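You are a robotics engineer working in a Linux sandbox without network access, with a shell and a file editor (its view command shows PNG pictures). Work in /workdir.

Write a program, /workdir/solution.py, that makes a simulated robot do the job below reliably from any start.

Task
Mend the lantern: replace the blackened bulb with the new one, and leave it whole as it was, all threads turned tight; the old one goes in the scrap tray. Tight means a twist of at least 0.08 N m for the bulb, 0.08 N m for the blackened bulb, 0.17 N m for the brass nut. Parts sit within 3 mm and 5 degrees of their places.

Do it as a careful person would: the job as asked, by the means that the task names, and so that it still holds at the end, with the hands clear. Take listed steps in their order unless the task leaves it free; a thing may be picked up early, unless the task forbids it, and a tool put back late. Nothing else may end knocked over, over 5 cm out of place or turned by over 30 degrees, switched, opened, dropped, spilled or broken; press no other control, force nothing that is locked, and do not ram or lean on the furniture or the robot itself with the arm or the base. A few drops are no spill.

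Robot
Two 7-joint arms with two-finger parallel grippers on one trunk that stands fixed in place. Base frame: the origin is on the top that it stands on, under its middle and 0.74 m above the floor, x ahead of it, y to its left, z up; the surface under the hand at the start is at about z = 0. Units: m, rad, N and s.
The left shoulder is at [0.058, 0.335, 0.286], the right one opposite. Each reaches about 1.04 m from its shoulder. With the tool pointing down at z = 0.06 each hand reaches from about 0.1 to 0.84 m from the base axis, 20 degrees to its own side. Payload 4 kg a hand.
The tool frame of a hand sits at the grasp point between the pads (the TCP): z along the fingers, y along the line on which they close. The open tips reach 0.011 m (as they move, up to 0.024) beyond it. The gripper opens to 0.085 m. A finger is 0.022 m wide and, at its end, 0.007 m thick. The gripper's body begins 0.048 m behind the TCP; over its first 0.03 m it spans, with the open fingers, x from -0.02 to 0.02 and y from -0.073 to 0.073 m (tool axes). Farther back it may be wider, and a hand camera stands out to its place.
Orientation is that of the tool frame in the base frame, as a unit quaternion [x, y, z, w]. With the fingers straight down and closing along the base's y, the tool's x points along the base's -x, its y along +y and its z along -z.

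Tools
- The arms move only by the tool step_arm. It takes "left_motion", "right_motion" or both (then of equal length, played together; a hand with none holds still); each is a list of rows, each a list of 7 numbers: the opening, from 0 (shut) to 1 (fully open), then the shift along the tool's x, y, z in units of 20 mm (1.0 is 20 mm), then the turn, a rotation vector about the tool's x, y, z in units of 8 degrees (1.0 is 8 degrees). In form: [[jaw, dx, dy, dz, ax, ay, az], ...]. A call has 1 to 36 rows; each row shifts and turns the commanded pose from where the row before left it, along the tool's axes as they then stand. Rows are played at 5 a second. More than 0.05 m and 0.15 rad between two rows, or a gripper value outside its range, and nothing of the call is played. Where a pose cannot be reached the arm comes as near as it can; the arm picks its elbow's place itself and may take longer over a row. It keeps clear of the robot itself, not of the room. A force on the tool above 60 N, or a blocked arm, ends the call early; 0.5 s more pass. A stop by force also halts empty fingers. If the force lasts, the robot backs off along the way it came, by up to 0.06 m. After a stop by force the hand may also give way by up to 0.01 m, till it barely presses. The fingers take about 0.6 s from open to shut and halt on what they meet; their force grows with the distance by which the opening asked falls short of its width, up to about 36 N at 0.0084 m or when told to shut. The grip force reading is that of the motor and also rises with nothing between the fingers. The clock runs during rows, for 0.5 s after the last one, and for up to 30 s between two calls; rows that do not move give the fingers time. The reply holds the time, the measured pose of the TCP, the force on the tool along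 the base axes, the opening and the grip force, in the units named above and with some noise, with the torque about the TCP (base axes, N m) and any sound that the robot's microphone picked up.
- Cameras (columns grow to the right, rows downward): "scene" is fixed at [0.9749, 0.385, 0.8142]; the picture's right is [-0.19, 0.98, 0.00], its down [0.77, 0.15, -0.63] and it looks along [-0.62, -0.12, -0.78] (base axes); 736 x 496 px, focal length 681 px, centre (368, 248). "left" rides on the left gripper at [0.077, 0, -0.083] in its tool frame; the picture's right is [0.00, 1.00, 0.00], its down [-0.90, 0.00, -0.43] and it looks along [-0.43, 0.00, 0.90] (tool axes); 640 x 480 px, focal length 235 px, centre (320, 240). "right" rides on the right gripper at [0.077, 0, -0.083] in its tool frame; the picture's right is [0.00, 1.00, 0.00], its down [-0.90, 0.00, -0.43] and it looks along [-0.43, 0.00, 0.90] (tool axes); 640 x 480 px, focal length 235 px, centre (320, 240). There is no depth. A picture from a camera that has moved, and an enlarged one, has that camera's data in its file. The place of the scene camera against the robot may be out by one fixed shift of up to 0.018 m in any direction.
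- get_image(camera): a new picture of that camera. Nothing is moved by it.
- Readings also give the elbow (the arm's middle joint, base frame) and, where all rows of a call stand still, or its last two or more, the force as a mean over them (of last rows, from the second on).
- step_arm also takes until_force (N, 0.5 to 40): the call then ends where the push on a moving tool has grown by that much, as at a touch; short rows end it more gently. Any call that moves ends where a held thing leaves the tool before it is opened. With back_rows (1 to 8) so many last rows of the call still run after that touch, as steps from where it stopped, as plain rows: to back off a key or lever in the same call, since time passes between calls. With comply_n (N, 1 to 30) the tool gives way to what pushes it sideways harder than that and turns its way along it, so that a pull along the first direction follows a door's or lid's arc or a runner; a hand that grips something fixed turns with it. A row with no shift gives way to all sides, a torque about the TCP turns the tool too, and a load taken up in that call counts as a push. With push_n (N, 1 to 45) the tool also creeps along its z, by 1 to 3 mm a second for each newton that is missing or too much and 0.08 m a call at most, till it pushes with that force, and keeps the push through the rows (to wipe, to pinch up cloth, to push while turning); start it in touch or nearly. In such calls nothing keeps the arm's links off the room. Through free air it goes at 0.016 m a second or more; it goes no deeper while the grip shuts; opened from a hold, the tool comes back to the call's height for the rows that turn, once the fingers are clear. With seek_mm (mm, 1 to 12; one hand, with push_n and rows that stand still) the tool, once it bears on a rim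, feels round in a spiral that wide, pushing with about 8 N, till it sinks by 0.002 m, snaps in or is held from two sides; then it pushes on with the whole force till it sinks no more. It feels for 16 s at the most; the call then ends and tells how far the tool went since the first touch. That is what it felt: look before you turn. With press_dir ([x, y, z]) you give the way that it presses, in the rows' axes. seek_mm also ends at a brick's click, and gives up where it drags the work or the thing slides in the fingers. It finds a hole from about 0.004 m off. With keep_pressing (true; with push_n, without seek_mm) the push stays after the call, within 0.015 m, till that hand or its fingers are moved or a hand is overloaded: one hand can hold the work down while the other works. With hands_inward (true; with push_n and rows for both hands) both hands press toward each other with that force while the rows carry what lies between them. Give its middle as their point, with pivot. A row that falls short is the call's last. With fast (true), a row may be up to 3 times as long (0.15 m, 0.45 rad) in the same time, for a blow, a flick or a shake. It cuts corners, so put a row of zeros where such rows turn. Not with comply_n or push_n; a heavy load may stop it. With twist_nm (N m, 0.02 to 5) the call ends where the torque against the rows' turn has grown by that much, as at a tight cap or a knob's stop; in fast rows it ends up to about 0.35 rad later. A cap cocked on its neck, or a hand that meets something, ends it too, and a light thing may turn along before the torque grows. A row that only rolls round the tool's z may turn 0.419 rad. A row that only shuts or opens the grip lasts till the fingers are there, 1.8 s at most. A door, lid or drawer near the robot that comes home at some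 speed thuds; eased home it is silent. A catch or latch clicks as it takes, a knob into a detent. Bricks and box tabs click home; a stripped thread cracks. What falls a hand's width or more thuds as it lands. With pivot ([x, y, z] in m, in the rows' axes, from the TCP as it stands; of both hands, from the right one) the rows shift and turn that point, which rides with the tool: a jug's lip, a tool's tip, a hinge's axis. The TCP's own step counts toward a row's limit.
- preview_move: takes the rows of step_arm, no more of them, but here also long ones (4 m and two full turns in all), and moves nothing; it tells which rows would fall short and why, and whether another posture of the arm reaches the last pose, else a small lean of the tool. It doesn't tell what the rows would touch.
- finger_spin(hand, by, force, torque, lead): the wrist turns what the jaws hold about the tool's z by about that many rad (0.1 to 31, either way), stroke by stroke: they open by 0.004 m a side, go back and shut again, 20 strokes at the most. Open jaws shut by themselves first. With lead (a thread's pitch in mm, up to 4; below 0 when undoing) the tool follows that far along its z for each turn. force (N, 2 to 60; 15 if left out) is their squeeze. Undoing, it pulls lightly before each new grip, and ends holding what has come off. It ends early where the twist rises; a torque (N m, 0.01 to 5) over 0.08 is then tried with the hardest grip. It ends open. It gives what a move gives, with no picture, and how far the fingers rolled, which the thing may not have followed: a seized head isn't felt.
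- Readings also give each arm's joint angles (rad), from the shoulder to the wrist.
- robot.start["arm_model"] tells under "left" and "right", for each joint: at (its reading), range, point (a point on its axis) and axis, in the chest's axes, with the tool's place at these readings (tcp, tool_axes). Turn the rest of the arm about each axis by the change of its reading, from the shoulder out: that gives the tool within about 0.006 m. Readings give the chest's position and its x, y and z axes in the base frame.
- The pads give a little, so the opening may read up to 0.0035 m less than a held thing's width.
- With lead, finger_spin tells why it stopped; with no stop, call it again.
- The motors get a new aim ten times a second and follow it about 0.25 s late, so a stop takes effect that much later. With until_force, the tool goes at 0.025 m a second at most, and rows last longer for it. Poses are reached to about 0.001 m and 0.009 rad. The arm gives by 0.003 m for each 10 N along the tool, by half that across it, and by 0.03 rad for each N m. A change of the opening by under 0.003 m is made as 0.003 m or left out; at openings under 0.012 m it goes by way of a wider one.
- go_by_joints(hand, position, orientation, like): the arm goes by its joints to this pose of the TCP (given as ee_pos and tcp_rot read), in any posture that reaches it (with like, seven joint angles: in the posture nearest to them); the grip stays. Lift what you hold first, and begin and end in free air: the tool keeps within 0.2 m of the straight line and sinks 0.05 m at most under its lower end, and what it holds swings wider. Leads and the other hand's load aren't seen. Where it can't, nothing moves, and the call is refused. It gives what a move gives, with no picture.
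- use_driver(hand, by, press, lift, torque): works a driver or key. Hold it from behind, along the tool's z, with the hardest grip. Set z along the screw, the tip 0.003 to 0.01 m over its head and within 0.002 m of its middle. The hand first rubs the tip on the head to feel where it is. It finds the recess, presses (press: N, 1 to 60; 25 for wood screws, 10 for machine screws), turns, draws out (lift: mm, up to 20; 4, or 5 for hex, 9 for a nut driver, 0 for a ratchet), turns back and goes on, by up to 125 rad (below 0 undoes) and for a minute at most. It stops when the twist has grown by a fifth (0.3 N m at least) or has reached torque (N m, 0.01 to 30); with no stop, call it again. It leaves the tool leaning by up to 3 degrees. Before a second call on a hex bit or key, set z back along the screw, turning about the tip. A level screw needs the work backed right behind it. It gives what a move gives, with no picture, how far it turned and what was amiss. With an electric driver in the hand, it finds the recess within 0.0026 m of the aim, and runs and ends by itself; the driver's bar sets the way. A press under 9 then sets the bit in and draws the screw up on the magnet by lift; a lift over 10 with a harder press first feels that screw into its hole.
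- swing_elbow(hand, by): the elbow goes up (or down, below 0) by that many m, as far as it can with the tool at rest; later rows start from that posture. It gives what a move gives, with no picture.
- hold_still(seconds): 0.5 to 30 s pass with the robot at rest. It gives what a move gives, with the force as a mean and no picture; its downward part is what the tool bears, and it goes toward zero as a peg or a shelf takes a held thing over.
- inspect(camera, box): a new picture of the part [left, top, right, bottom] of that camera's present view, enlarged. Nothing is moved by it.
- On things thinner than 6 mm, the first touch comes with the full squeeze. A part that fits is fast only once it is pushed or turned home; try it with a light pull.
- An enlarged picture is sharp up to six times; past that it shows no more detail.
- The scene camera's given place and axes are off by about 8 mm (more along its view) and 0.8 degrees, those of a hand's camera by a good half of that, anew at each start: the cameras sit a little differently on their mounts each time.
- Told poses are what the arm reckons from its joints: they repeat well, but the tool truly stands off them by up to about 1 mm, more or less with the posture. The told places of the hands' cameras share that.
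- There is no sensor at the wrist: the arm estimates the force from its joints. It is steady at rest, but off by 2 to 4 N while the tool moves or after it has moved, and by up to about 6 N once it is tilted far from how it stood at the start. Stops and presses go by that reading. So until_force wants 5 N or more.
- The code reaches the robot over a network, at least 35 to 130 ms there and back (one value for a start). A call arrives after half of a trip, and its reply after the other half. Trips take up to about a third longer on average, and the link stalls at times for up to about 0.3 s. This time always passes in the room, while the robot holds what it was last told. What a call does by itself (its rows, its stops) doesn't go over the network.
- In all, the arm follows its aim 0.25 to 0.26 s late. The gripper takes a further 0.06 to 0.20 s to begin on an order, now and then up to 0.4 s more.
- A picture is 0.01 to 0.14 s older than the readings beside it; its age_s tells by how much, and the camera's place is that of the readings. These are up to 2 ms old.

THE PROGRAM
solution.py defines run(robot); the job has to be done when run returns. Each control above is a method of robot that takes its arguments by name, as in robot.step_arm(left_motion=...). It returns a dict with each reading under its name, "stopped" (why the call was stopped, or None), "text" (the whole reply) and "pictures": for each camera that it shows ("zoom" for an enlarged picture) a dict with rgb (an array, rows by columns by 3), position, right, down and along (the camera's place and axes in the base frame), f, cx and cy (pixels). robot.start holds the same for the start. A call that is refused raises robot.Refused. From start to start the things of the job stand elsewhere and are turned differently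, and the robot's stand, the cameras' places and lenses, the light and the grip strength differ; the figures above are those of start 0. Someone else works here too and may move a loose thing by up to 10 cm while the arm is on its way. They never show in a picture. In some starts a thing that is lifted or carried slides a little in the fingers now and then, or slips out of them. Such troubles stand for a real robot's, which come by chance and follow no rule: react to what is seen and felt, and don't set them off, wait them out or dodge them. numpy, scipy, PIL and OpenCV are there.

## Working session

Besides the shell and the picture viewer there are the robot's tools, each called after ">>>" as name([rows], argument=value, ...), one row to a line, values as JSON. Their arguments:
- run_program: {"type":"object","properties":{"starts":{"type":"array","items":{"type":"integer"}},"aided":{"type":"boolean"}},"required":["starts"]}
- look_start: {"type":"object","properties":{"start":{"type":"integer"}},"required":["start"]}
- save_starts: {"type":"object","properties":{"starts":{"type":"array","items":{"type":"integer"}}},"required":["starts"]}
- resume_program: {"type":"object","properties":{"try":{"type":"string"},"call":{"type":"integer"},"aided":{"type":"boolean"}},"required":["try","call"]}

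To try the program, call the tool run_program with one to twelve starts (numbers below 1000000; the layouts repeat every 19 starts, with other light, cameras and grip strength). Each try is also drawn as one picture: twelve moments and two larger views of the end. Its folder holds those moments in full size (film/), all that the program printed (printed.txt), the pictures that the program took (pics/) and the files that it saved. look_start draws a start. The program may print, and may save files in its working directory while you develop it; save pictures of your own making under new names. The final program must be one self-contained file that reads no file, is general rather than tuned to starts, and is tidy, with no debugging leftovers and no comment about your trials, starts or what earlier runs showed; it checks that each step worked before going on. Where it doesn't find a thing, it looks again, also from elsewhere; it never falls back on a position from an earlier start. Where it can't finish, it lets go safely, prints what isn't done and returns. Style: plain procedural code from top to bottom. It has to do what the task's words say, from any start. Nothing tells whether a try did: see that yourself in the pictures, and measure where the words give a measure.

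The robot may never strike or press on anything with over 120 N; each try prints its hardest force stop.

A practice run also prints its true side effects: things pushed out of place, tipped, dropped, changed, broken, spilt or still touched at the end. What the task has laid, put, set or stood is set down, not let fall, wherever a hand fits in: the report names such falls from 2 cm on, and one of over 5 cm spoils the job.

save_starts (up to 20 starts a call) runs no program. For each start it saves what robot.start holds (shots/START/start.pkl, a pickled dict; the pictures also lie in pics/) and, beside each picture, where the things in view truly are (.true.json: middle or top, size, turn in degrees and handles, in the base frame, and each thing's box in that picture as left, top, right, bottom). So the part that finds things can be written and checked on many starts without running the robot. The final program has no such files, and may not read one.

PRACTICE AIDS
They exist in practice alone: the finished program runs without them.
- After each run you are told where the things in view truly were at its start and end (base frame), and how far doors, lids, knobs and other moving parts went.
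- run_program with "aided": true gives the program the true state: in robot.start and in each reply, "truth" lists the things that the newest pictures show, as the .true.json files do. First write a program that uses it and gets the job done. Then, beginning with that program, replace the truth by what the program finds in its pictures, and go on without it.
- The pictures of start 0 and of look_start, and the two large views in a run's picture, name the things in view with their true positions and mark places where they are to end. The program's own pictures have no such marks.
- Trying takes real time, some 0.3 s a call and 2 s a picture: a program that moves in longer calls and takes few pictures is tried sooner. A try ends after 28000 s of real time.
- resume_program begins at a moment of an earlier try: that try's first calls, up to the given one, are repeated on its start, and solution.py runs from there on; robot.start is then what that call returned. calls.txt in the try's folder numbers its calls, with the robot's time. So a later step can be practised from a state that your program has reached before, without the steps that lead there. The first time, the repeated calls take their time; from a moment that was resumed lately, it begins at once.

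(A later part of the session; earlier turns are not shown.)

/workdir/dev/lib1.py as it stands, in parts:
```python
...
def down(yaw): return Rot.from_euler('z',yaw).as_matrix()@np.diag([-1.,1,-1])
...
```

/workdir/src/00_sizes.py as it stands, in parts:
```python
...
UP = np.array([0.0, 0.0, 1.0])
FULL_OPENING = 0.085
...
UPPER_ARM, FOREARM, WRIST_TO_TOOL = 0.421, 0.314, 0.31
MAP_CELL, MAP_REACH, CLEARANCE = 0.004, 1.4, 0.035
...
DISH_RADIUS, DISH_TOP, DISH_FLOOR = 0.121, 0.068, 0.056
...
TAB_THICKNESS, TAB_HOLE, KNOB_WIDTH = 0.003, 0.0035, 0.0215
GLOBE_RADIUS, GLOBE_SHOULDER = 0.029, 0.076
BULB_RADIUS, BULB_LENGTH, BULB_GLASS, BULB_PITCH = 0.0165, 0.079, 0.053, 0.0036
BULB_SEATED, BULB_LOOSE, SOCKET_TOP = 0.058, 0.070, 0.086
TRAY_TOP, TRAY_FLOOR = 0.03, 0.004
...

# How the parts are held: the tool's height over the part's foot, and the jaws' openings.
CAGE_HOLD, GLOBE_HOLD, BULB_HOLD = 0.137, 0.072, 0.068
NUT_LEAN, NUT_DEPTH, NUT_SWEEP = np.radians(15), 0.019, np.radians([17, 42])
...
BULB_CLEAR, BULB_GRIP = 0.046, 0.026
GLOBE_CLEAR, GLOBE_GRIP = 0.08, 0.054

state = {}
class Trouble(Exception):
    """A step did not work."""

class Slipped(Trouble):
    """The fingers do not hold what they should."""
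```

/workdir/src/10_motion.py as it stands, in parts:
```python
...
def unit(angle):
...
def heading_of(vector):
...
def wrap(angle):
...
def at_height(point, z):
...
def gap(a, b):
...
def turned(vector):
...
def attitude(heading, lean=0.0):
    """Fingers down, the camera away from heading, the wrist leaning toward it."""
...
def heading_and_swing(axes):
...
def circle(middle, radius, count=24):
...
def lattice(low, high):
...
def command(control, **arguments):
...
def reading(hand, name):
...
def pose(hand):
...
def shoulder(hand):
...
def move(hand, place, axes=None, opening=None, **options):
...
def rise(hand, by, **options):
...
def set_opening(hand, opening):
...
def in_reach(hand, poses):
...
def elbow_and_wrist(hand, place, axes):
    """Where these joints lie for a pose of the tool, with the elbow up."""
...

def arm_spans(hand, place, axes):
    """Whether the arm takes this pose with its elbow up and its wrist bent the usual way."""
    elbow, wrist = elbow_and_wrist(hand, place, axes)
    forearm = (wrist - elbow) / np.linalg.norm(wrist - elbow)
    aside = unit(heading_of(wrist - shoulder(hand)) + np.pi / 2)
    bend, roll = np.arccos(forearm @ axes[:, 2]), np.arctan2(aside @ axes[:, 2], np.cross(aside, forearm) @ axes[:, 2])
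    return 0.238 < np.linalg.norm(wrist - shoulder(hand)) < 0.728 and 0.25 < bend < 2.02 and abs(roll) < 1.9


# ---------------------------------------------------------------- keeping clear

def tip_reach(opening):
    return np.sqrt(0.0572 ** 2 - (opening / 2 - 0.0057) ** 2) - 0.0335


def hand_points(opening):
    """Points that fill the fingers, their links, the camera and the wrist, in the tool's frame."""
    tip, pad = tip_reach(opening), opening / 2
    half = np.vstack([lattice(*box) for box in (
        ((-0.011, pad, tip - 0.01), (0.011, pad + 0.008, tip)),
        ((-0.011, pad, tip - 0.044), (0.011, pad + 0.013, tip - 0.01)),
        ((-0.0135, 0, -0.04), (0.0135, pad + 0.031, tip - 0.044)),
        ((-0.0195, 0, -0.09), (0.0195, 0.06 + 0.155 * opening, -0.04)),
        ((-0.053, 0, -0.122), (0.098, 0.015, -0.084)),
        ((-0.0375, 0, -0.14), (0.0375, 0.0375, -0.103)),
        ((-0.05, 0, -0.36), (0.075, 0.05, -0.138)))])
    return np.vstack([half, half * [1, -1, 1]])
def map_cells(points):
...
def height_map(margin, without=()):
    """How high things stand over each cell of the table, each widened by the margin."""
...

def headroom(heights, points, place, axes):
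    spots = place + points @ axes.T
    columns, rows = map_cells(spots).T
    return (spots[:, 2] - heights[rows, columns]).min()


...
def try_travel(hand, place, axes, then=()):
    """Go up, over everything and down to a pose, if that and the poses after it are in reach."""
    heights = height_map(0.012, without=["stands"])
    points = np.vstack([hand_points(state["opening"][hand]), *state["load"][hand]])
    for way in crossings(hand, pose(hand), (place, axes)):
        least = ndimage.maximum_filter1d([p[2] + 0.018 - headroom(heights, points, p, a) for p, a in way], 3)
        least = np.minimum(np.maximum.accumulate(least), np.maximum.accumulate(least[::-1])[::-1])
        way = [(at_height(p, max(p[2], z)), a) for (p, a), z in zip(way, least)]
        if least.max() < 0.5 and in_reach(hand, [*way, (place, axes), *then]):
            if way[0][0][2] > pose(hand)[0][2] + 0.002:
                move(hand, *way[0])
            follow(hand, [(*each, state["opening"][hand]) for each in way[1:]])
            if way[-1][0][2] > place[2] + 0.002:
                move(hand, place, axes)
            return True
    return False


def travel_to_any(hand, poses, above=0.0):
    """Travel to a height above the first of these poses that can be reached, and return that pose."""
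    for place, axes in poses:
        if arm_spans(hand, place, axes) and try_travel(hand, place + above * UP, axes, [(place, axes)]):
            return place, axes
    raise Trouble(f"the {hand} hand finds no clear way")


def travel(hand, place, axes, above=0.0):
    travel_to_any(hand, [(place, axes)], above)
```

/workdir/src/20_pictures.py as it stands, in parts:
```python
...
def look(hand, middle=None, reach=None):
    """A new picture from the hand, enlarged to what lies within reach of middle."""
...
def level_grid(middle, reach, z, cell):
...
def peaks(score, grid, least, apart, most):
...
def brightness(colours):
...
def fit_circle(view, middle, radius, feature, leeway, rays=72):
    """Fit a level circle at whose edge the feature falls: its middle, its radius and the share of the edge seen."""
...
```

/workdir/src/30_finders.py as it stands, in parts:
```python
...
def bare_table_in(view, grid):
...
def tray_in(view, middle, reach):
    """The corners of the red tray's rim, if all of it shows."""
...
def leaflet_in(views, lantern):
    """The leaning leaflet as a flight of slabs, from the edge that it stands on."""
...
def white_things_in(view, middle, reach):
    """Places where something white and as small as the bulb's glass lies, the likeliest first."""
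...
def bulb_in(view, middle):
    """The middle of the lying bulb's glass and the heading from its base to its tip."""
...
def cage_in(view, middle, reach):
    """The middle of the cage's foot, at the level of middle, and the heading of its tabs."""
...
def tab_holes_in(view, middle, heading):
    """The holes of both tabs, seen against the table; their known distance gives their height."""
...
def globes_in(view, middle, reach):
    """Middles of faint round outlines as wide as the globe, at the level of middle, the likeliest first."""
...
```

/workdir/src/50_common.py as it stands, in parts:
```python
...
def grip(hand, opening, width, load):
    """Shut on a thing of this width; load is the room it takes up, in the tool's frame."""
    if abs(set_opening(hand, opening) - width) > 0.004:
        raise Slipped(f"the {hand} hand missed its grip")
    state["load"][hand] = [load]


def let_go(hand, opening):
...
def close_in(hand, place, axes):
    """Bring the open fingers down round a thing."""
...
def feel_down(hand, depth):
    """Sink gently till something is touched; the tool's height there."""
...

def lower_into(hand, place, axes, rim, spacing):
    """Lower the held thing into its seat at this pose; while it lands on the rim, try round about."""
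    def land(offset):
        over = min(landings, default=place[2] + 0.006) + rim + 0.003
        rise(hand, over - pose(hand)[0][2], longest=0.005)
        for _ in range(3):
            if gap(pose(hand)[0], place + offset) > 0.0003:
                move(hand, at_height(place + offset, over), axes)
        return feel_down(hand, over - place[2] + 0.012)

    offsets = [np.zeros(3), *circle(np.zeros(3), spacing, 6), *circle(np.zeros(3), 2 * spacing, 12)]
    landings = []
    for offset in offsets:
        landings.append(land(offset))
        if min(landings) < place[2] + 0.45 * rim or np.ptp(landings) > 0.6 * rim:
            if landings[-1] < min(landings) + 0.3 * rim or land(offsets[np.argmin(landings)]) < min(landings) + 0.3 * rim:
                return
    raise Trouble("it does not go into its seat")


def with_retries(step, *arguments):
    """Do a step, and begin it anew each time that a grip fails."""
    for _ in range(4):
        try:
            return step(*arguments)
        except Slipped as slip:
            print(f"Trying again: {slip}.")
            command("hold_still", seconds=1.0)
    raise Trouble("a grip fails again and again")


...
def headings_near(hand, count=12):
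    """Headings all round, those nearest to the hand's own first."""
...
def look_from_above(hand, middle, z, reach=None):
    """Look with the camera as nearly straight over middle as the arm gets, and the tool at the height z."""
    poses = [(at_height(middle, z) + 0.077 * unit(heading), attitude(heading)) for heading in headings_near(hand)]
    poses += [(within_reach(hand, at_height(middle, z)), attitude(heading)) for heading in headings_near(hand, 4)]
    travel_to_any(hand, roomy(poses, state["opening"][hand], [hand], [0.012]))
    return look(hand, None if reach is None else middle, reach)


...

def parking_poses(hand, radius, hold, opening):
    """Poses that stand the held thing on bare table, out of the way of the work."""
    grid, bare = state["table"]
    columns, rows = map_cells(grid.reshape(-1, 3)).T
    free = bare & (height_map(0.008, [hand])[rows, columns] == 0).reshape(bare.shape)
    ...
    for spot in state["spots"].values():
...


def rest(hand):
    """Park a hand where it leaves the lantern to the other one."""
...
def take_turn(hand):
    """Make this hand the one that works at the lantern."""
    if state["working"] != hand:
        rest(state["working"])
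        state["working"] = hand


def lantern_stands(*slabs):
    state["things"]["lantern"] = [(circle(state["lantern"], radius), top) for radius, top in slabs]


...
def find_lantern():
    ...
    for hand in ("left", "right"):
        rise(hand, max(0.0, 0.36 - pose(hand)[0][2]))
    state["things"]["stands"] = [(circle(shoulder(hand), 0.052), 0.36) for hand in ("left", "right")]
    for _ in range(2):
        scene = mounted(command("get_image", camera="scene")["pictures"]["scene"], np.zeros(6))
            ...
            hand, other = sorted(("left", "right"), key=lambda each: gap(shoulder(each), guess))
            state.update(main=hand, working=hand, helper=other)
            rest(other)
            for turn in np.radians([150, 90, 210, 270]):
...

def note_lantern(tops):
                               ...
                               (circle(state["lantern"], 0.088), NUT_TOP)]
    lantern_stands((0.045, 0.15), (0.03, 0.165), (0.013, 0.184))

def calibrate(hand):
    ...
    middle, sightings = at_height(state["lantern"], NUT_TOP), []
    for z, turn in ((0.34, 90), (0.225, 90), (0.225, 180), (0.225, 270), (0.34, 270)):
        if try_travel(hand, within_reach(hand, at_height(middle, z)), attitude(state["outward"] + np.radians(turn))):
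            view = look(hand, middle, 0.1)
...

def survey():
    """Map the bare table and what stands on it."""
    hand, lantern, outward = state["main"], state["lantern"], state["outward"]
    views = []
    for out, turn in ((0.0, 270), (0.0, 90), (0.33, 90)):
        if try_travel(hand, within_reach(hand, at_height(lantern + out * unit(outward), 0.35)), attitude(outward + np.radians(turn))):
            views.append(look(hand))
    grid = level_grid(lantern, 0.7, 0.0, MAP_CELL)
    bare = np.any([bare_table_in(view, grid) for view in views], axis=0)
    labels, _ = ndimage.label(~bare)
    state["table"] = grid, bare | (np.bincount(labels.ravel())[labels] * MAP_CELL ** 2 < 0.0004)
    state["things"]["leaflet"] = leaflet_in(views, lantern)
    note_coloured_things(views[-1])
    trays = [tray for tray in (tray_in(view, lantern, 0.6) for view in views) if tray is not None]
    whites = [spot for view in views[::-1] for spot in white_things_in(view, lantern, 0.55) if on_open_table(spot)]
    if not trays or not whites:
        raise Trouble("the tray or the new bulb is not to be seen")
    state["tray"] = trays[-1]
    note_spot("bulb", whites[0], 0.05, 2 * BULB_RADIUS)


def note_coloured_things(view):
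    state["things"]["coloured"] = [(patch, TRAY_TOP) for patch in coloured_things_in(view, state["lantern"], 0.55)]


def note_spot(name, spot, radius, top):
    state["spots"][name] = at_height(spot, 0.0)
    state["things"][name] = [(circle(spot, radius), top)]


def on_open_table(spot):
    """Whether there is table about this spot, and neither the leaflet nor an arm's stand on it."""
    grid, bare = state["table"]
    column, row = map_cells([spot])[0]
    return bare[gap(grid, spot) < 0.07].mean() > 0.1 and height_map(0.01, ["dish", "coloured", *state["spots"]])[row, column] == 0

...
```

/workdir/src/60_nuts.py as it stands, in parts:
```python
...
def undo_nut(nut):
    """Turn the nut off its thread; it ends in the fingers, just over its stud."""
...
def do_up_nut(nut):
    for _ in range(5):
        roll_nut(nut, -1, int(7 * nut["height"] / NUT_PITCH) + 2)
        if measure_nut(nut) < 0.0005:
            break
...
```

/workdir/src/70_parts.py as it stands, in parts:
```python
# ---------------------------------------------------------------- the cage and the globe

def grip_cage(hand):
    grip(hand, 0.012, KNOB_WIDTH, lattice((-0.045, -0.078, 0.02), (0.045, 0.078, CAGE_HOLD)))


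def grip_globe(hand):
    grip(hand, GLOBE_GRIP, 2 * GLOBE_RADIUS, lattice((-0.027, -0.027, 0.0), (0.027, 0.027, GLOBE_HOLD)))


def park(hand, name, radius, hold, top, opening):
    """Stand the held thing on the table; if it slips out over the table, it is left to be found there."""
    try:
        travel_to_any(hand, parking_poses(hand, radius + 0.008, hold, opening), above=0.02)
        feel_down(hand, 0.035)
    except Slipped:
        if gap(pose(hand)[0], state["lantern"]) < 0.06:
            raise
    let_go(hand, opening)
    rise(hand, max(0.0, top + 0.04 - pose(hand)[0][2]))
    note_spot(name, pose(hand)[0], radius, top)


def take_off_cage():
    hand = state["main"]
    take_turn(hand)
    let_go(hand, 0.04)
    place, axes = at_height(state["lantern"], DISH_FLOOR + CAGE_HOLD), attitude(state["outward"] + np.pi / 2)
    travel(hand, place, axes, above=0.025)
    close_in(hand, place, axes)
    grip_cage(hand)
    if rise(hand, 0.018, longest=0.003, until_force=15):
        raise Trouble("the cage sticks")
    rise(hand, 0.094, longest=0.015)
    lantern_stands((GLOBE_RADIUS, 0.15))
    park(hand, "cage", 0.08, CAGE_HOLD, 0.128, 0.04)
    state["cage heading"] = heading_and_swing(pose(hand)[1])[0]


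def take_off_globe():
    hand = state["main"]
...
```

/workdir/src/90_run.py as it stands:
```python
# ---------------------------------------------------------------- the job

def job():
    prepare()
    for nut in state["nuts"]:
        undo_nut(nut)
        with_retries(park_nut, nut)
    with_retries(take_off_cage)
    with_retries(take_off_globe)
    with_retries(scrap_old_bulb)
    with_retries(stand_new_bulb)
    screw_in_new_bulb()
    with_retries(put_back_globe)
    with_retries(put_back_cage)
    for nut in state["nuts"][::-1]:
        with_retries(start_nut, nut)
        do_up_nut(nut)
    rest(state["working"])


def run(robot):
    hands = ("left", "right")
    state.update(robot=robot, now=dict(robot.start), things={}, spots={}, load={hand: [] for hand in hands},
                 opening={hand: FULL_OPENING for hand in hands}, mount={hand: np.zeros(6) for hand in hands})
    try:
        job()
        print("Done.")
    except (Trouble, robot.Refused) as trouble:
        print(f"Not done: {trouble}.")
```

```bash
cd /workdir; cp -r src old/src_015; python3 - <<'E'
import sys; sys.path.insert(0,'dev'); from ed import *
M='10_motion.py'; C='50_common.py'; N='60_nuts.py'; P='70_parts.py'
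fn(M,'arm_spans','''
def arm_spans(hand, place, axes):
    """Whether the wrist of this pose lies at a workable distance from the shoulder."""
    return 0.238 < np.linalg.norm(elbow_and_wrist(hand, place, axes)[1] - shoulder(hand)) < 0.728


def strains_wrist(hand, place, axes):
    """Whether this pose needs the wrist nearly straight, or bent another way than it usually is."""
    elbow, wrist = elbow_and_wrist(hand, place, axes)
    forearm = (wrist - elbow) / np.linalg.norm(wrist - elbow)
    aside = unit(heading_of(wrist - shoulder(hand)) + np.pi / 2)
    bend, roll = np.arccos(forearm @ axes[:, 2]), np.arctan2(aside @ axes[:, 2], np.cross(aside, forearm) @ axes[:, 2])
    return not (0.25 < bend < 1.95 and abs(roll) < 1.8)


def within_reach(hand, place):
    """The nearest place at the same height that the hand reaches with its fingers down."""
    away, up = at_height(place - shoulder(hand), 0.0), place[2] + WRIST_TO_TOOL - shoulder(hand)[2]
    distance = np.linalg.norm(away)
    return place + away * (np.clip(distance, 0.19, np.sqrt(0.71 ** 2 - up ** 2)) / distance - 1)


def straighten(hand):
    """Bring the arm back into its plain posture, high over the table."""
    move(hand, within_reach(hand, at_height(pose(hand)[0], 0.2)) + 0.16 * UP) if False else None
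''')
fn(M,'straighten','''
def straighten(hand):
    """Bring the arm back into its plain posture, high over the table."""
    for step in (0.36 - pose(hand)[0][2], 0.12, 0.06):
        if step > 0 and in_reach(hand, [(pose(hand)[0] + step * UP, pose(hand)[1])]):
            rise(hand, step)
            break
    bearing, sense = heading_of(state["lantern"] - shoulder(hand)), 1 if hand == "right" else -1
    for distance in (0.42, 0.55, 0.3):
        for turn in (0.0, 1.5, -1.5):
            try:
                command("go_by_joints", hand=hand, like=[sense * bearing, 0.3, 0.0, 1.6, 0.0, 1.2, sense * turn],
                        position=list(at_height(shoulder(hand) + distance * unit(bearing), 0.36)),
                        orientation=list(Rotation.from_matrix(attitude(bearing + np.pi + turn)).as_quat()))
                return
            except state["robot"].Refused:
                continue


def mind_posture(hand):
    """Keep the elbow up, and the shoulder and the wrist from staying turned over."""
    if reading(hand, "elbow")[2] < elbow_and_wrist(hand, *pose(hand))[0][2] - 0.03:
        command("swing_elbow", hand=hand, by=0.3)
    joints = reading(hand, "joint angles")
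    if abs(joints[2]) > 1.5 or abs(joints[4]) > 2.2 or joints[5] < 0:
        straighten(hand)
''')
fn(C,'within_reach','')
fn(M,'headroom','''
def headroom(heights, hand, points, place, axes):
    """How far these points of the hand, and the underside of the forearm, stay over everything."""
    elbow, wrist = elbow_and_wrist(hand, place, axes)
    forearm = np.linspace(wrist, elbow, 12)[:, None] + circle(-0.04 * UP, 0.04, 4)
    spots = np.vstack([place + points @ axes.T, *forearm])
    columns, rows = map_cells(spots).T
    return (spots[:, 2] - heights[rows, columns]).min()
''')
sub(M,'''    heights = height_map(0.012, without=["stands"])
''','''    heights = height_map(0.012)
''')
sub(M,'p[2] + 0.018 - headroom(heights, points, p, a)','p[2] + CLEARANCE - headroom(heights, hand, points, p, a)')
fn(M,'travel_to_any','''
def travel_to_any(hand, poses, above=0.0):
    """Travel to a height above the first of these poses that can be reached, and return that pose."""
    poses = sorted((each for each in poses if arm_spans(hand, *each)), key=lambda each: strains_wrist(hand, *each))
    for ready in (mind_posture, straighten):
        ready(hand)
        for place, axes in poses[:40]:
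            if try_travel(hand, place + above * UP, axes, [(place, axes)]):
                return place, axes
    raise Trouble(f"the {hand} hand finds no clear way")
''')
sub('00_sizes.py','''class Slipped(Trouble):
    """The fingers do not hold what they should."""
''','''class Slipped(Trouble):
    """The fingers do not hold what they should."""


class Misfit(Slipped):
    """What the fingers hold does not go into its place."""
''')
fn(C,'lower_into','''
def lower_into(hand, place, axes, rim, spacing):
    """Lower the held thing into its seat at this pose; while it lands on the rim, try round about.

    The search goes widest along the pads, for that is the way in which a thing swings between them.
    """
    def land(offset):
        over = min(landings, default=place[2] + 0.008) + rim + 0.003
        if rise(hand, over - pose(hand)[0][2], longest=0.005, until_force=8):
            raise Misfit("a part catches on its way to its seat")
        for _ in range(3):
            if gap(pose(hand)[0], place + offset) > 0.0003:
                move(hand, at_height(place + offset, over), axes)
        return feel_down(hand, over - place[2] + 0.012)

    across = unit(heading_of(axes[:, 1]))
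    steps = sorted(((a + b % 2 / 2, 0.87 * b) for a in range(-5, 5) for b in range(-2, 3)), key=lambda s: np.hypot(s[0], 2 * s[1]))
    offsets = [spacing * (a * np.cross(across, UP) + b * across) for a, b in steps[:31]]
    landings = []
    for offset in offsets:
        landings.append(land(offset))
        if min(landings) < place[2] + 0.45 * rim or np.ptp(landings) > 0.6 * rim:
            if landings[-1] < min(landings) + 0.3 * rim or land(offsets[np.argmin(landings)]) < min(landings) + 0.3 * rim:
                return
    raise Misfit("a part does not go into its seat")
''')
sub(C,'''    for _ in range(4):
        try:
            return step''','''    for _ in range(5):
        try:
            return step''')
fn(C,'roomy','''
def roomy(hand, poses, opening, without=(), margins=(0.02, 0.01, 0.004)):
    """Those poses at which the hand touches nothing, the ones with most room first."""
    poses, points, found = list(poses), hand_points(opening), []
    for margin in margins:
        heights = height_map(margin, without)
        clear = [headroom(heights, hand, points, *each) > 0.002 for each in poses]
        found += [each for each, ok in zip(poses, clear) if ok]
        poses = [each for each, ok in zip(poses, clear) if not ok]
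    return found
''')
sub(C,'roomy(poses, state["opening"][hand], [hand], [0.012])','roomy(hand, poses, state["opening"][hand], margins=[0.012])')
fn(C,'parking_poses','''
def near_robot(points):
    """Which points lie by an arm's stand or under the hand that waits."""
    stands = np.minimum(gap(points, shoulder("left")), gap(points, shoulder("right")))
    return (stands < 0.06) | (gap(points, waiting_pose(state["helper"])[0]) < 0.1)


def parking_spots(hand, radius):
    """Places with this much bare table round them and out of the way of the work, the best first."""
    grid, bare = state["table"]
    columns, rows = map_cells(grid.reshape(-1, 3)).T
    free = bare & ~near_robot(grid) & (height_map(0.008)[rows, columns] == 0).reshape(bare.shape)
    room, away = ndimage.distance_transform_edt(free) * MAP_CELL - radius, gap(grid, shoulder(hand))
    score = 1 + 5 * np.minimum(room, 0.035) + np.minimum(gap(grid, state["lantern"]), 0.28) - 0.5 * away
    for spot in state["spots"].values():
        score += np.minimum(gap(grid, spot), 0.2)
    return peaks(score * (room > 0) * (away > 0.3) * (away < 0.67), grid, 0, 0.04, 8)
''')
fn(C,'rest','''
def waiting_pose(hand):
    """High up and drawn in, on the side where the hand began."""
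    bearing = heading_of(state["robot"].start[f"{hand}_ee_pos"] - shoulder(hand))
    return at_height(shoulder(hand) + 0.32 * unit(bearing), 0.38), attitude(bearing + np.pi)


def withdraw(hand):
    place, axes = waiting_pose(hand)
    travel_to_any(hand, [(place, axes), *((place, attitude(heading)) for heading in headings_near(hand, 4))])


def step_aside(hand):
    """Stretch the arm out low along the table, so that the other hand can work close by its shoulder."""
    turn = np.radians(-20 if hand == "right" else 20)
    bearings = [state["outward"] + each for each in (turn, 2 * turn, 0.0)]
    travel_to_any(hand, [(at_height(shoulder(hand) + 0.62 * unit(each), 0.22), attitude(each + np.pi)) for each in bearings])
''')
sub(C,'''        rest(state["working"])
''','''        (withdraw if hand == state["main"] else step_aside)(state["working"])
''')
sub(C,'''    state["things"]["stands"] = [(circle(shoulder(hand), 0.052), 0.36) for hand in ("left", "right")]
''','')
sub(C,'''            state.update(main=hand, working=hand, helper=other)
            rest(other)''','''            state.update(main=hand, working=hand, helper=other, lantern=guess)
            withdraw(other)''')
sub(C,'''    for z, turn in ((0.34, 90), (0.225, 90), (0.225, 180), (0.225, 270), (0.34, 270)):
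        if try_travel''','''    for z, turn in ((0.34, 90), (0.24, 90), (0.24, 180), (0.24, 270), (0.34, 270), (0.28, 225), (0.28, 135), (0.3, 45)):
        if len(sightings) < 9 and try_travel''')
fn(C,'survey','''
def survey():
    """Map the bare table and what stands on it, looking from more places until tray and new bulb are found."""
    hand, lantern, outward = state["main"], state["lantern"], state["outward"]
    views = []
    for out, aside, turn in ((0, 0, 270), (0, 0, 90), (0.33, 0, 90), (0.33, 0, 270), (0.2, -0.15, 180), (0.45, 0.1, 180)):
        place = within_reach(hand, at_height(lantern + out * unit(outward) + aside * unit(outward + np.pi / 2), 0.35))
        if try_travel(hand, place, attitude(outward + np.radians(turn))):
            views.append(look(hand))
        if len(views) >= 3 and note_table(views):
            return
    raise Trouble("the tray or the new bulb is not to be seen")


def note_table(views):
    """Note what these pictures show of the table; true if the tray and the new bulb are among it."""
    lantern = state["lantern"]
    grid = level_grid(lantern, 0.7, 0.0, MAP_CELL)
    bare = np.any([bare_table_in(view, grid) for view in views], axis=0)
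    labels, _ = ndimage.label(~bare)
    state["table"] = grid, bare | (np.bincount(labels.ravel())[labels] * MAP_CELL ** 2 < 0.0004)
    state["things"]["leaflet"] = leaflet_in(views, lantern)
    note_coloured_things(views[-1])
    trays = [tray for tray in (tray_in(view, lantern, 0.6) for view in views) if tray is not None]
    whites = [spot for view in views[::-1] for spot in white_things_in(view, lantern, 0.55) if on_open_table(spot)]
    if trays and whites:
        state["tray"] = trays[-1]
        note_spot("bulb", whites[0], 0.05, 2 * BULB_RADIUS)
    return bool(trays and whites)
''')
sub(C,'''    return bare[gap(grid, spot) < 0.07].mean() > 0.1 and height_map(0.01, ["dish", "coloured", *state["spots"]])[row, column] == 0''',
'''    covered = height_map(0.01, ["dish", "coloured", *state["spots"]])[row, column] > 0
    return bare[gap(grid, spot) < 0.07].mean() > 0.1 and not covered and not near_robot(spot)''')
sub(C,"neither the leaflet nor an arm's stand on it","neither the leaflet nor the robot on it")
sub('90_run.py','''    rest(state["working"])''','''    withdraw(state["working"])''')
E
grep -n "roomy\|parking_poses\|rest(" src/*.py | cut -c1-140
```

```text
src/50_common.py:67:def roomy(hand, poses, opening, without=(), margins=(0.02, 0.01, 0.004)):
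src/50_common.py:88:    travel_to_any(hand, roomy(hand, poses, state["opening"][hand], margins=[0.012]))
src/70_parts.py:14:        travel_to_any(hand, parking_poses(hand, radius + 0.008, hold, opening), above=0.02)
src/70_parts.py:73:    poses = roomy([(place, attitude(heading)) for heading in headings_near(hand)], GLOBE_CLEAR, [hand, "globe"])
src/70_parts.py:186:    place, _ = travel_to_any(hand, roomy(tray_poses(), BULB_CLEAR, [hand, "coloured"]), above=0.02)
src/70_parts.py:225:    place, axes = travel_to_any(hand, roomy(bulb_grips(glass, heading), BULB_CLEAR, [hand, "bulb"]), above=0.04)
src/70_parts.py:245:    place, axes = travel_to_any(hand, roomy(poses, BULB_CLEAR, [hand, "lantern"]), above=0.04)
```

```bash
cd /workdir; python3 - <<'E'
import sys; sys.path.insert(0,'dev'); from ed import *
M='10_motion.py'; C='50_common.py'; N='60_nuts.py'; P='70_parts.py'; S='00_sizes.py'
sub(S,'CAGE_HOLD, GLOBE_HOLD, BULB_HOLD = 0.137, 0.072, 0.068','CAGE_HOLD, GLOBE_HOLD, BULB_HOLD = 0.137, 0.072, 0.071')
sub(S,'GLOBE_CLEAR, GLOBE_GRIP = 0.08, 0.054\n','''GLOBE_CLEAR, GLOBE_GRIP = 0.08, 0.052
CAGE_CLEAR, CAGE_GRIP = 0.05, 0.012
''')
sub(S,'''
# How the parts are held''','''
# The middle of the lantern as (radius, top) steps, by its topmost part; and a part on the table as (radius, top).
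STAGES = {"socket": [(0.021, SOCKET_TOP)], "bulb": [(0.025, BULB_LOOSE + BULB_LENGTH)], "globe": [(GLOBE_RADIUS, 0.15)],
          "cage": [(0.045, 0.15), (0.03, 0.165), (0.013, 0.184)]}
ON_TABLE = {"bulb": (0.05, 2 * BULB_RADIUS), "globe": (0.045, 0.094), "cage": (0.08, 0.128)}

# How the parts are held''')
fn(C,'lantern_stands','''
def lantern_stands(stage):
    state["stage"] = stage
    state["things"]["lantern"] = [(circle(state["lantern"], radius), top) for radius, top in STAGES[stage]]


def over_lantern(hand):
    return gap(pose(hand)[0], state["lantern"]) < 0.06
''')
sub(C,'    lantern_stands((0.045, 0.15), (0.03, 0.165), (0.013, 0.184))','    lantern_stands("cage")')
sub(C,'note_spot("bulb", whites[0], 0.05, 2 * BULB_RADIUS)','note_spot("bulb", whites[0])')
fn(C,'note_spot','''
def note_spot(name, spot):
    radius, top = ON_TABLE[name]
    state["spots"][name] = at_height(spot, 0.0)
    state["things"][name] = [(circle(spot, radius), top)]


def forget_spot(name):
    state["spots"].pop(name, None)
    state["things"].pop(name, None)
''')
sub(C,'''    if abs(set_opening(hand, opening) - width) > 0.004:''','''    if not -0.004 < set_opening(hand, opening) - width < 0.007:''')
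open('src/'+P,'w').write('''# ---------------------------------------------------------------- the cage and the globe

def grip_cage(hand):
    grip(hand, CAGE_GRIP, KNOB_WIDTH, lattice((-0.045, -0.078, 0.02), (0.045, 0.078, CAGE_HOLD)))
    forget_spot("cage")


def grip_globe(hand):
    grip(hand, GLOBE_GRIP, 2 * GLOBE_RADIUS, lattice((-0.027, -0.027, 0.0), (0.027, 0.027, GLOBE_HOLD)))
    forget_spot("globe")


def leave(hand, name):
    """Open the hand, and note that the cage or the globe now stands under it."""
    let_go(hand, CAGE_CLEAR if name == "cage" else GLOBE_CLEAR)
    if over_lantern(hand):
        lantern_stands(name)
    else:
        note_spot(name, pose(hand)[0])
        state[f"{name} heading"] = heading_and_swing(pose(hand)[1])[0]
    rise(hand, 0.05)


def set_aside(hand, name):
    """Lift the held cage or globe off and stand it on the table; where it slips out over the table, it stays."""
    hold, opening, under = (CAGE_HOLD, CAGE_CLEAR, "globe") if name == "cage" else (GLOBE_HOLD, GLOBE_CLEAR, "bulb")
    try:
        if over_lantern(hand):
            if rise(hand, 0.018, longest=0.003, until_force=15):
                raise Trouble(f"the {name} sticks")
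            rise(hand, 0.17 + hold - pose(hand)[0][2], longest=0.015)
            lantern_stands(under)
        spots = parking_spots(hand, ON_TABLE[name][0] + 0.008)
        poses = [(at_height(spot, hold), attitude(heading)) for spot in spots for heading in headings_near(hand, 4)]
        travel_to_any(hand, roomy(hand, poses, opening, margins=[0.012]), above=CLEARANCE)
        feel_down(hand, CLEARANCE + 0.015)
    except Slipped:
        if over_lantern(hand):
            leave(hand, name)
            raise
    leave(hand, name)


def slip_over(hand, name, poses, rim, spacing):
    """Carry the held cage or globe to the lantern and let it down into its seat."""
    place, axes = travel_to_any(hand, poses, above=0.115)
    if move(hand, place + (rim + 0.012) * UP, axes, until_force=8):
        raise Misfit(f"the {name} catches on its way down")
    lower_into(hand, place, axes, rim, spacing)


def take_off_cage():
    hand = state["main"]
    take_turn(hand)
    let_go(hand, CAGE_CLEAR)
    place = at_height(state["lantern"], DISH_FLOOR + CAGE_HOLD)
    along, across = ([(place, attitude(state["outward"] + np.radians(turn))) for turn in turns] for turns in ((90, 270), (180, 0)))
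    close_in(hand, *travel_to_any(hand, along, above=0.03))
    try:
        grip_cage(hand)
        set_aside(hand, "cage")
    except Slipped:
        # A cage that has fallen back may stand askew: nudge its knob to the middle from the other two sides.
        let_go(hand, CAGE_CLEAR)
        place, axes = travel_to_any(hand, across, above=0.03)
        close_in(hand, place + 0.008 * UP, axes)
        set_opening(hand, KNOB_WIDTH + 0.003)
        raise


def take_off_globe():
    hand = state["main"]
    let_go(hand, GLOBE_CLEAR)
    place = at_height(state["lantern"], DISH_FLOOR + GLOBE_HOLD)
    close_in(hand, *travel_to_any(hand, [(place, attitude(heading)) for heading in headings_near(hand, 4)], above=0.05))
    grip_globe(hand)
    set_aside(hand, "globe")


def find_globe(hand):
    """The middle of the standing globe, measured from straight above."""
    spot = at_height(state["spots"]["globe"], GLOBE_SHOULDER)
    for reach in (0.04, 0.13, 0.04, 0.04, 0.2, 0.04, 0.04):
        view = look_from_above(hand, spot, 0.16 if reach < 0.1 else 0.24, reach + 0.04)
        fits = [fit_circle(view, guess, GLOBE_RADIUS, lambda colours: -brightness(colours), 0.003)
                for guess in globes_in(view, spot, reach)]
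        for middle, radius, seen in sorted(fits, key=lambda fit: -fit[2])[:1]:
            if seen > 0.5 and abs(radius - GLOBE_RADIUS) < 0.0015:
                moved, spot = gap(middle, spot), middle
                note_spot("globe", spot)
                if moved < 0.008 and reach < 0.1:
                    return spot
    raise Trouble("the globe is not to be seen")


def put_back_globe():
    hand = state["main"]
    if state["stage"] == "globe":
        take_off_globe()
    let_go(hand, GLOBE_CLEAR)
    place = at_height(find_globe(hand), GLOBE_HOLD)
    poses = roomy(hand, [(place, attitude(heading)) for heading in headings_near(hand)], GLOBE_CLEAR, ["globe"])
    close_in(hand, *travel_to_any(hand, poses, above=0.05))
    grip_globe(hand)
    place = at_height(state["lantern"], DISH_FLOOR + GLOBE_HOLD)
    try:
        rise(hand, 0.02, longest=0.004)
        slip_over(hand, "globe", [(place, attitude(heading)) for heading in headings_near(hand, 4)], 0.006, 0.002)
    except Slipped as slip:
        (set_aside if isinstance(slip, Misfit) else leave)(hand, "globe")
        raise
    leave(hand, "globe")


def find_cage(hand):
    """The middle of the standing cage and the heading from which the fingers close along its tabs."""
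    spot, heading = at_height(state["spots"]["cage"], TAB_THICKNESS / 2), state["cage heading"]
    for reach in (0.02, 0.13, 0.02, 0.02, 0.2, 0.02, 0.02):
        place = within_reach(hand, at_height(spot, 0.175 if reach < 0.1 else 0.28))
        travel_to_any(hand, [(place, attitude(heading + turn)) for turn in (0, np.pi)])
        view = look(hand, spot, reach + 0.085)
        found = cage_in(view, spot, reach)
        if found:
            holes = tab_holes_in(view, *found)
            spot, tabs = (at_height(np.mean(holes, axis=0), spot[2]), heading_of(holes[1] - holes[0])) if holes else found
            heading += wrap(2 * (tabs + np.pi / 2 - heading)) / 2
            note_spot("cage", spot)
            if holes and reach < 0.1:
                return spot, heading
    raise Trouble("the cage is not to be seen")


def cage_in_hand(hand):
    """Where the middle of the held cage's foot is in the tool's frame, and how its tabs are turned there."""
    place, axes = pose(hand)
    guess = place + (CAGE_HOLD - TAB_THICKNESS / 2) * axes[:, 2]
    view = look(hand, guess, 0.095)
    found = cage_in(view, guess, 0.015)
    holes = found and tab_holes_in(view, *found)
    if not holes:
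        raise Misfit("the cage does not hang as it should")
    twist = wrap(2 * (heading_of(holes[1] - holes[0]) - heading_of(axes[:, 1]))) / 2
    return axes.T @ (np.mean(holes, axis=0) - place), twist


def put_back_cage():
    hand = state["main"]
    if state["stage"] == "cage":
        take_off_cage()
    let_go(hand, CAGE_CLEAR)
    spot, heading = find_cage(hand)
    close_in(hand, *travel_to_any(hand, [(at_height(spot, CAGE_HOLD), attitude(heading + turn)) for turn in (0, np.pi)], above=0.03))
    grip_cage(hand)
    seat = at_height(state["lantern"], DISH_FLOOR + TAB_THICKNESS / 2)
    try:
        rise(hand, 0.02, longest=0.004)
        foot, twist = cage_in_hand(hand)
        attitudes = [attitude(state["outward"] + turn - twist) for turn in (np.pi / 2, -np.pi / 2)]
        slip_over(hand, "cage", [(seat - axes @ foot, axes) for axes in attitudes], 0.012, 0.0014)
    except Slipped as slip:
        (set_aside if isinstance(slip, Misfit) else leave)(hand, "cage")
        raise
    leave(hand, "cage")


# ---------------------------------------------------------------- the bulbs

def reach_round_bulb(hand, foot):
    """Bring the open fingers down round the glass of the bulb that stands in the socket."""
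    let_go(hand, BULB_CLEAR + 0.004)
    place = at_height(state["lantern"], foot + BULB_HOLD)
    close_in(hand, *travel_to_any(hand, [(place, attitude(heading)) for heading in headings_near(hand, 4)], above=0.04))


def spin_bulb(hand, foot, way, outcome, **options):
    """Turn the bulb in the socket, in (way 1) or out (way -1), till the wrist tells of this outcome."""
    reach_round_bulb(hand, foot)
    for _ in range(7):
        reply = command("finger_spin", hand=hand, by=way * 3.4 * np.pi, lead=way * 1000 * BULB_PITCH, **options)
        foot = pose(hand)[0][2] - BULB_HOLD
        if outcome in reply["text"]:
            return foot
        if reply["stopped"] or gap(pose(hand)[0], state["lantern"]) > 0.003 or not BULB_SEATED - 0.002 < foot < BULB_LOOSE + 0.002:
            let_go(hand, BULB_CLEAR + 0.004)
            straighten(hand)
            reach_round_bulb(hand, np.clip(foot, BULB_SEATED, BULB_LOOSE))
    raise Trouble("a bulb turns without end in the socket")


def unscrew_old_bulb(hand):
    spin_bulb(hand, BULB_SEATED, -1, "still held")
    grip(hand, BULB_GRIP, 2 * BULB_RADIUS, lattice((-0.015, -0.015, 0.0), (0.015, 0.015, BULB_HOLD)))
    if rise(hand, 0.025, longest=0.004, until_force=12):
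        raise Trouble("the blackened bulb sticks in the socket")
    lantern_stands("socket")


def find_tray(hand):
    for z in (0.2, 0.3, 0.3):
        view = look_from_above(hand, state["tray"].mean(0), z)
        tray = tray_in(view, state["tray"].mean(0), 0.3)
        if tray is not None:
            state["tray"] = tray
            state["things"]["tray"] = [(tray, TRAY_TOP)]
            return view
    raise Trouble("the tray is not to be seen")


def tray_poses():
    """Poses that hold the bulb aslant with its foot on the floor of the tray."""
    corners = state["tray"]
    length = heading_of(max(corners[1] - corners[0], corners[2] - corners[1], key=np.linalg.norm))
    for lean in np.radians([54, 42]):
        middle = at_height(corners.mean(0), TRAY_FLOOR + BULB_LENGTH / 2 * np.cos(lean) + 0.005 * np.sin(lean))
        for turn in np.radians([0, 180, 22, -22, 158, 202, 45, -45, 135, 225, 70, -70, 110, 250]):
            axes = attitude(length + turn, lean)
            yield middle - (BULB_HOLD - BULB_LENGTH / 2) * axes[:, 2], axes


def scrap_old_bulb():
    hand = state["main"]
    unscrew_old_bulb(hand)
    find_tray(hand)
    place, _ = travel_to_any(hand, roomy(hand, tray_poses(), BULB_CLEAR, ["coloured", "tray"]), above=0.03)
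    move(hand, place, longest=0.003, until_force=6)
    let_go(hand, BULB_CLEAR)
    rise(hand, 0.06)
    find_tray(hand)


def find_bulb(hand):
    """The middle of the lying bulb's glass, measured from straight above, and the heading of its tip."""
    spot = at_height(state["spots"]["bulb"], BULB_RADIUS)
    for reach in (0.14, 0.14, 0.3, 0.3):
        view = look_from_above(hand, spot, 0.2 if reach < 0.2 else 0.33)
        for guess in filter(on_open_table, white_things_in(view, spot, reach)):
            note_spot("bulb", guess)
            for _ in range(2):
                found = bulb_in(look_from_above(hand, guess, 0.13, 0.075), guess)
                if found is None:
                    break
                if gap(found[0], guess) < 0.012:
                    return found
                guess = found[0]
    raise Trouble("the new bulb is not to be seen")


def bulb_grips(hand, glass, heading, slants, rolls):
    """Free poses that take the lying bulb by its glass; a slant is a side for the camera and a lean toward the tip."""
    points, poses = np.vstack([hand_points(BULB_CLEAR), hand_points(2 * BULB_RADIUS)]), []
    for roll in np.radians(rolls):
        for side, lean in slants:
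            axes = turned(roll * unit(heading)) @ attitude(heading + np.pi * (side < 0), side * np.radians(lean))
            place = glass - 0.003 * unit(heading) - (tip_reach(2 * BULB_RADIUS) - 0.008) * axes[:, 2]
            lift = max(0.0, 0.003 - (place + points @ axes.T)[:, 2].min()) / -axes[2, 2]
            if lift < 0.005 and arm_spans(hand, place, axes):
                poses.append((place - lift * axes[:, 2], axes))
    return roomy(hand, poses, BULB_CLEAR, ["bulb"])


def handy_grips(hand, glass, heading):
    """Grips from which the bulb can be stood in the socket with the hand clear of the dish."""
    return bulb_grips(hand, glass, heading, [(-1, 30), (1, 45), (1, 35)], [0, 10, -10])


def pick_new_bulb(hand):
    """Take hold of the lying bulb; where its foot is in the tool's frame, and the way to its tip."""
    let_go(hand, BULB_CLEAR)
    glass, heading = find_bulb(hand)
    slants = [(side, lean) for lean in (0, 15, -15, 30, -30, 45, -45) for side in (1, -1)]
    grips = handy_grips(hand, glass, heading) + bulb_grips(hand, glass, heading, slants, [0, 12, -12, 24, -24])
    place, axes = travel_to_any(hand, grips, above=0.04)
    if not white_things_in(look(hand, glass, 0.06), glass, 0.012):
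        raise Slipped("the new bulb has been moved")
    close_in(hand, place, axes)
    place, axes = pose(hand)
    foot = axes.T @ (glass - (BULB_LENGTH - BULB_GLASS / 2) * unit(heading) - place) * [1, 0, 1]
    way = axes.T @ unit(heading) * [1, 0, 1]
    ball = lattice((-0.012,) * 3, (0.012,) * 3)
    grip(hand, BULB_GRIP, 2 * BULB_RADIUS, np.vstack([ball + foot + s * way for s in (0.012, 0.04, 0.067)]))
    forget_spot("bulb")
    return foot, way


def lay_new_bulb(hand, lying, way):
    """Lay the held bulb on the table as it lay in this pose, but where and how it is easy to take."""
    poses = []
    for spot in parking_spots(hand, 0.06)[:4]:
        for heading in heading_of(spot - shoulder(hand)) + np.radians([45, -45, 0, 90, -90]):
            if any(not strains_wrist(hand, *each) for each in handy_grips(hand, at_height(spot, BULB_RADIUS), heading)):
                poses.append((at_height(spot, lying[0][2]), turned((heading - heading_of(lying[1] @ way)) * UP) @ lying[1]))
    travel_to_any(hand, roomy(hand, poses, BULB_CLEAR), above=CLEARANCE)
    feel_down(hand, CLEARANCE + 0.005)
    let_go(hand, BULB_CLEAR)
    note_spot("bulb", pose(hand)[0])
    rise(hand, 0.05)


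def stand_new_bulb():
    """Take the new bulb up, turn it upright and stand it in the socket."""
    hand, seat = state["main"], at_height(state["lantern"], BULB_LOOSE)
    foot, way = pick_new_bulb(hand)
    lying, lean = pose(hand), np.arctan2(way[0], -way[2])
    poses = [(seat - axes @ foot, axes) for axes in (attitude(heading, lean) for heading in headings_near(hand, 18))]
    try:
        try:
            rise(hand, 0.02, longest=0.004)
            if abs(lean) > np.radians(65):
                raise Misfit("the new bulb has to be laid where it is easier to take")
            place, axes = travel_to_any(hand, roomy(hand, poses, BULB_CLEAR, ["lantern"]), above=0.045)
            lower_into(hand, place, axes, SOCKET_TOP - BULB_LOOSE, 0.002)
        except Misfit:
            lay_new_bulb(hand, lying, way)
            raise
    except Slipped:
        if "bulb" not in state["spots"]:
            note_spot("bulb", pose(hand)[0])
        raise
    let_go(hand, BULB_CLEAR)
    rise(hand, 0.07)
    lantern_stands("bulb")


def screw_in_new_bulb():
    hand = state["main"]
    if spin_bulb(hand, BULB_LOOSE, 1, "torque asked for", torque=0.25) > BULB_SEATED + 0.005:
        raise Trouble("the new bulb jams above its seat")
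    let_go(hand, BULB_CLEAR + 0.004)
    rise(hand, 0.05)


''')
open('src/90_run.py','w').write('''# ---------------------------------------------------------------- the job

def take_off_nuts():
    for nut in state["nuts"]:
        undo_nut(nut)
        with_retries(park_nut, nut)


def put_back_nuts():
    for nut in state["nuts"][::-1]:
        with_retries(start_nut, nut)
        do_up_nut(nut)


def stand_clear():
    """Set down whatever is still held, and take the hand away."""
    hand = state["working"]
    try:
        if state["load"][hand]:
            rise(hand, -pose(hand)[0][2], until_force=6)
        let_go(hand, min(FULL_OPENING, float(reading(hand, "gripper_width")) + 0.012))
        withdraw(hand)
    except (Trouble, state["robot"].Refused) as trouble:
        print(f"The {hand} hand may not be clear: {trouble}.")


def run(robot):
    hands = ("left", "right")
    state.update(robot=robot, now=dict(robot.start), things={}, spots={}, working="left", load={hand: [] for hand in hands},
                 opening={hand: FULL_OPENING for hand in hands}, mount={hand: np.zeros(6) for hand in hands})
    to_do = [("finding the parts", prepare), ("taking off the nuts", take_off_nuts),
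             ("taking off the cage", take_off_cage), ("taking off the globe", take_off_globe),
             ("laying the blackened bulb in the tray", scrap_old_bulb), ("standing the new bulb in the socket", stand_new_bulb),
             ("screwing the new bulb tight", screw_in_new_bulb), ("putting back the globe", put_back_globe),
             ("putting back the cage", put_back_cage), ("screwing the nuts tight", put_back_nuts)]
    try:
        while to_do:
            with_retries(to_do[0][1])
            del to_do[0]
        print("The lantern is mended.")
    except (Trouble, robot.Refused) as trouble:
        print(f"Stopped: {trouble}. Not done: {', '.join(name for name, _ in to_do)}.")
    stand_clear()
''')
E
grep -n "Slipped" src/60_nuts.py
```

```text
28:    raise Slipped("a nut is not where it should be")
40:        raise Slipped("a nut is off its stud")
105:        except Slipped:
125:        except Slipped:
171:    raise Slipped("a nut does not take its thread")
```

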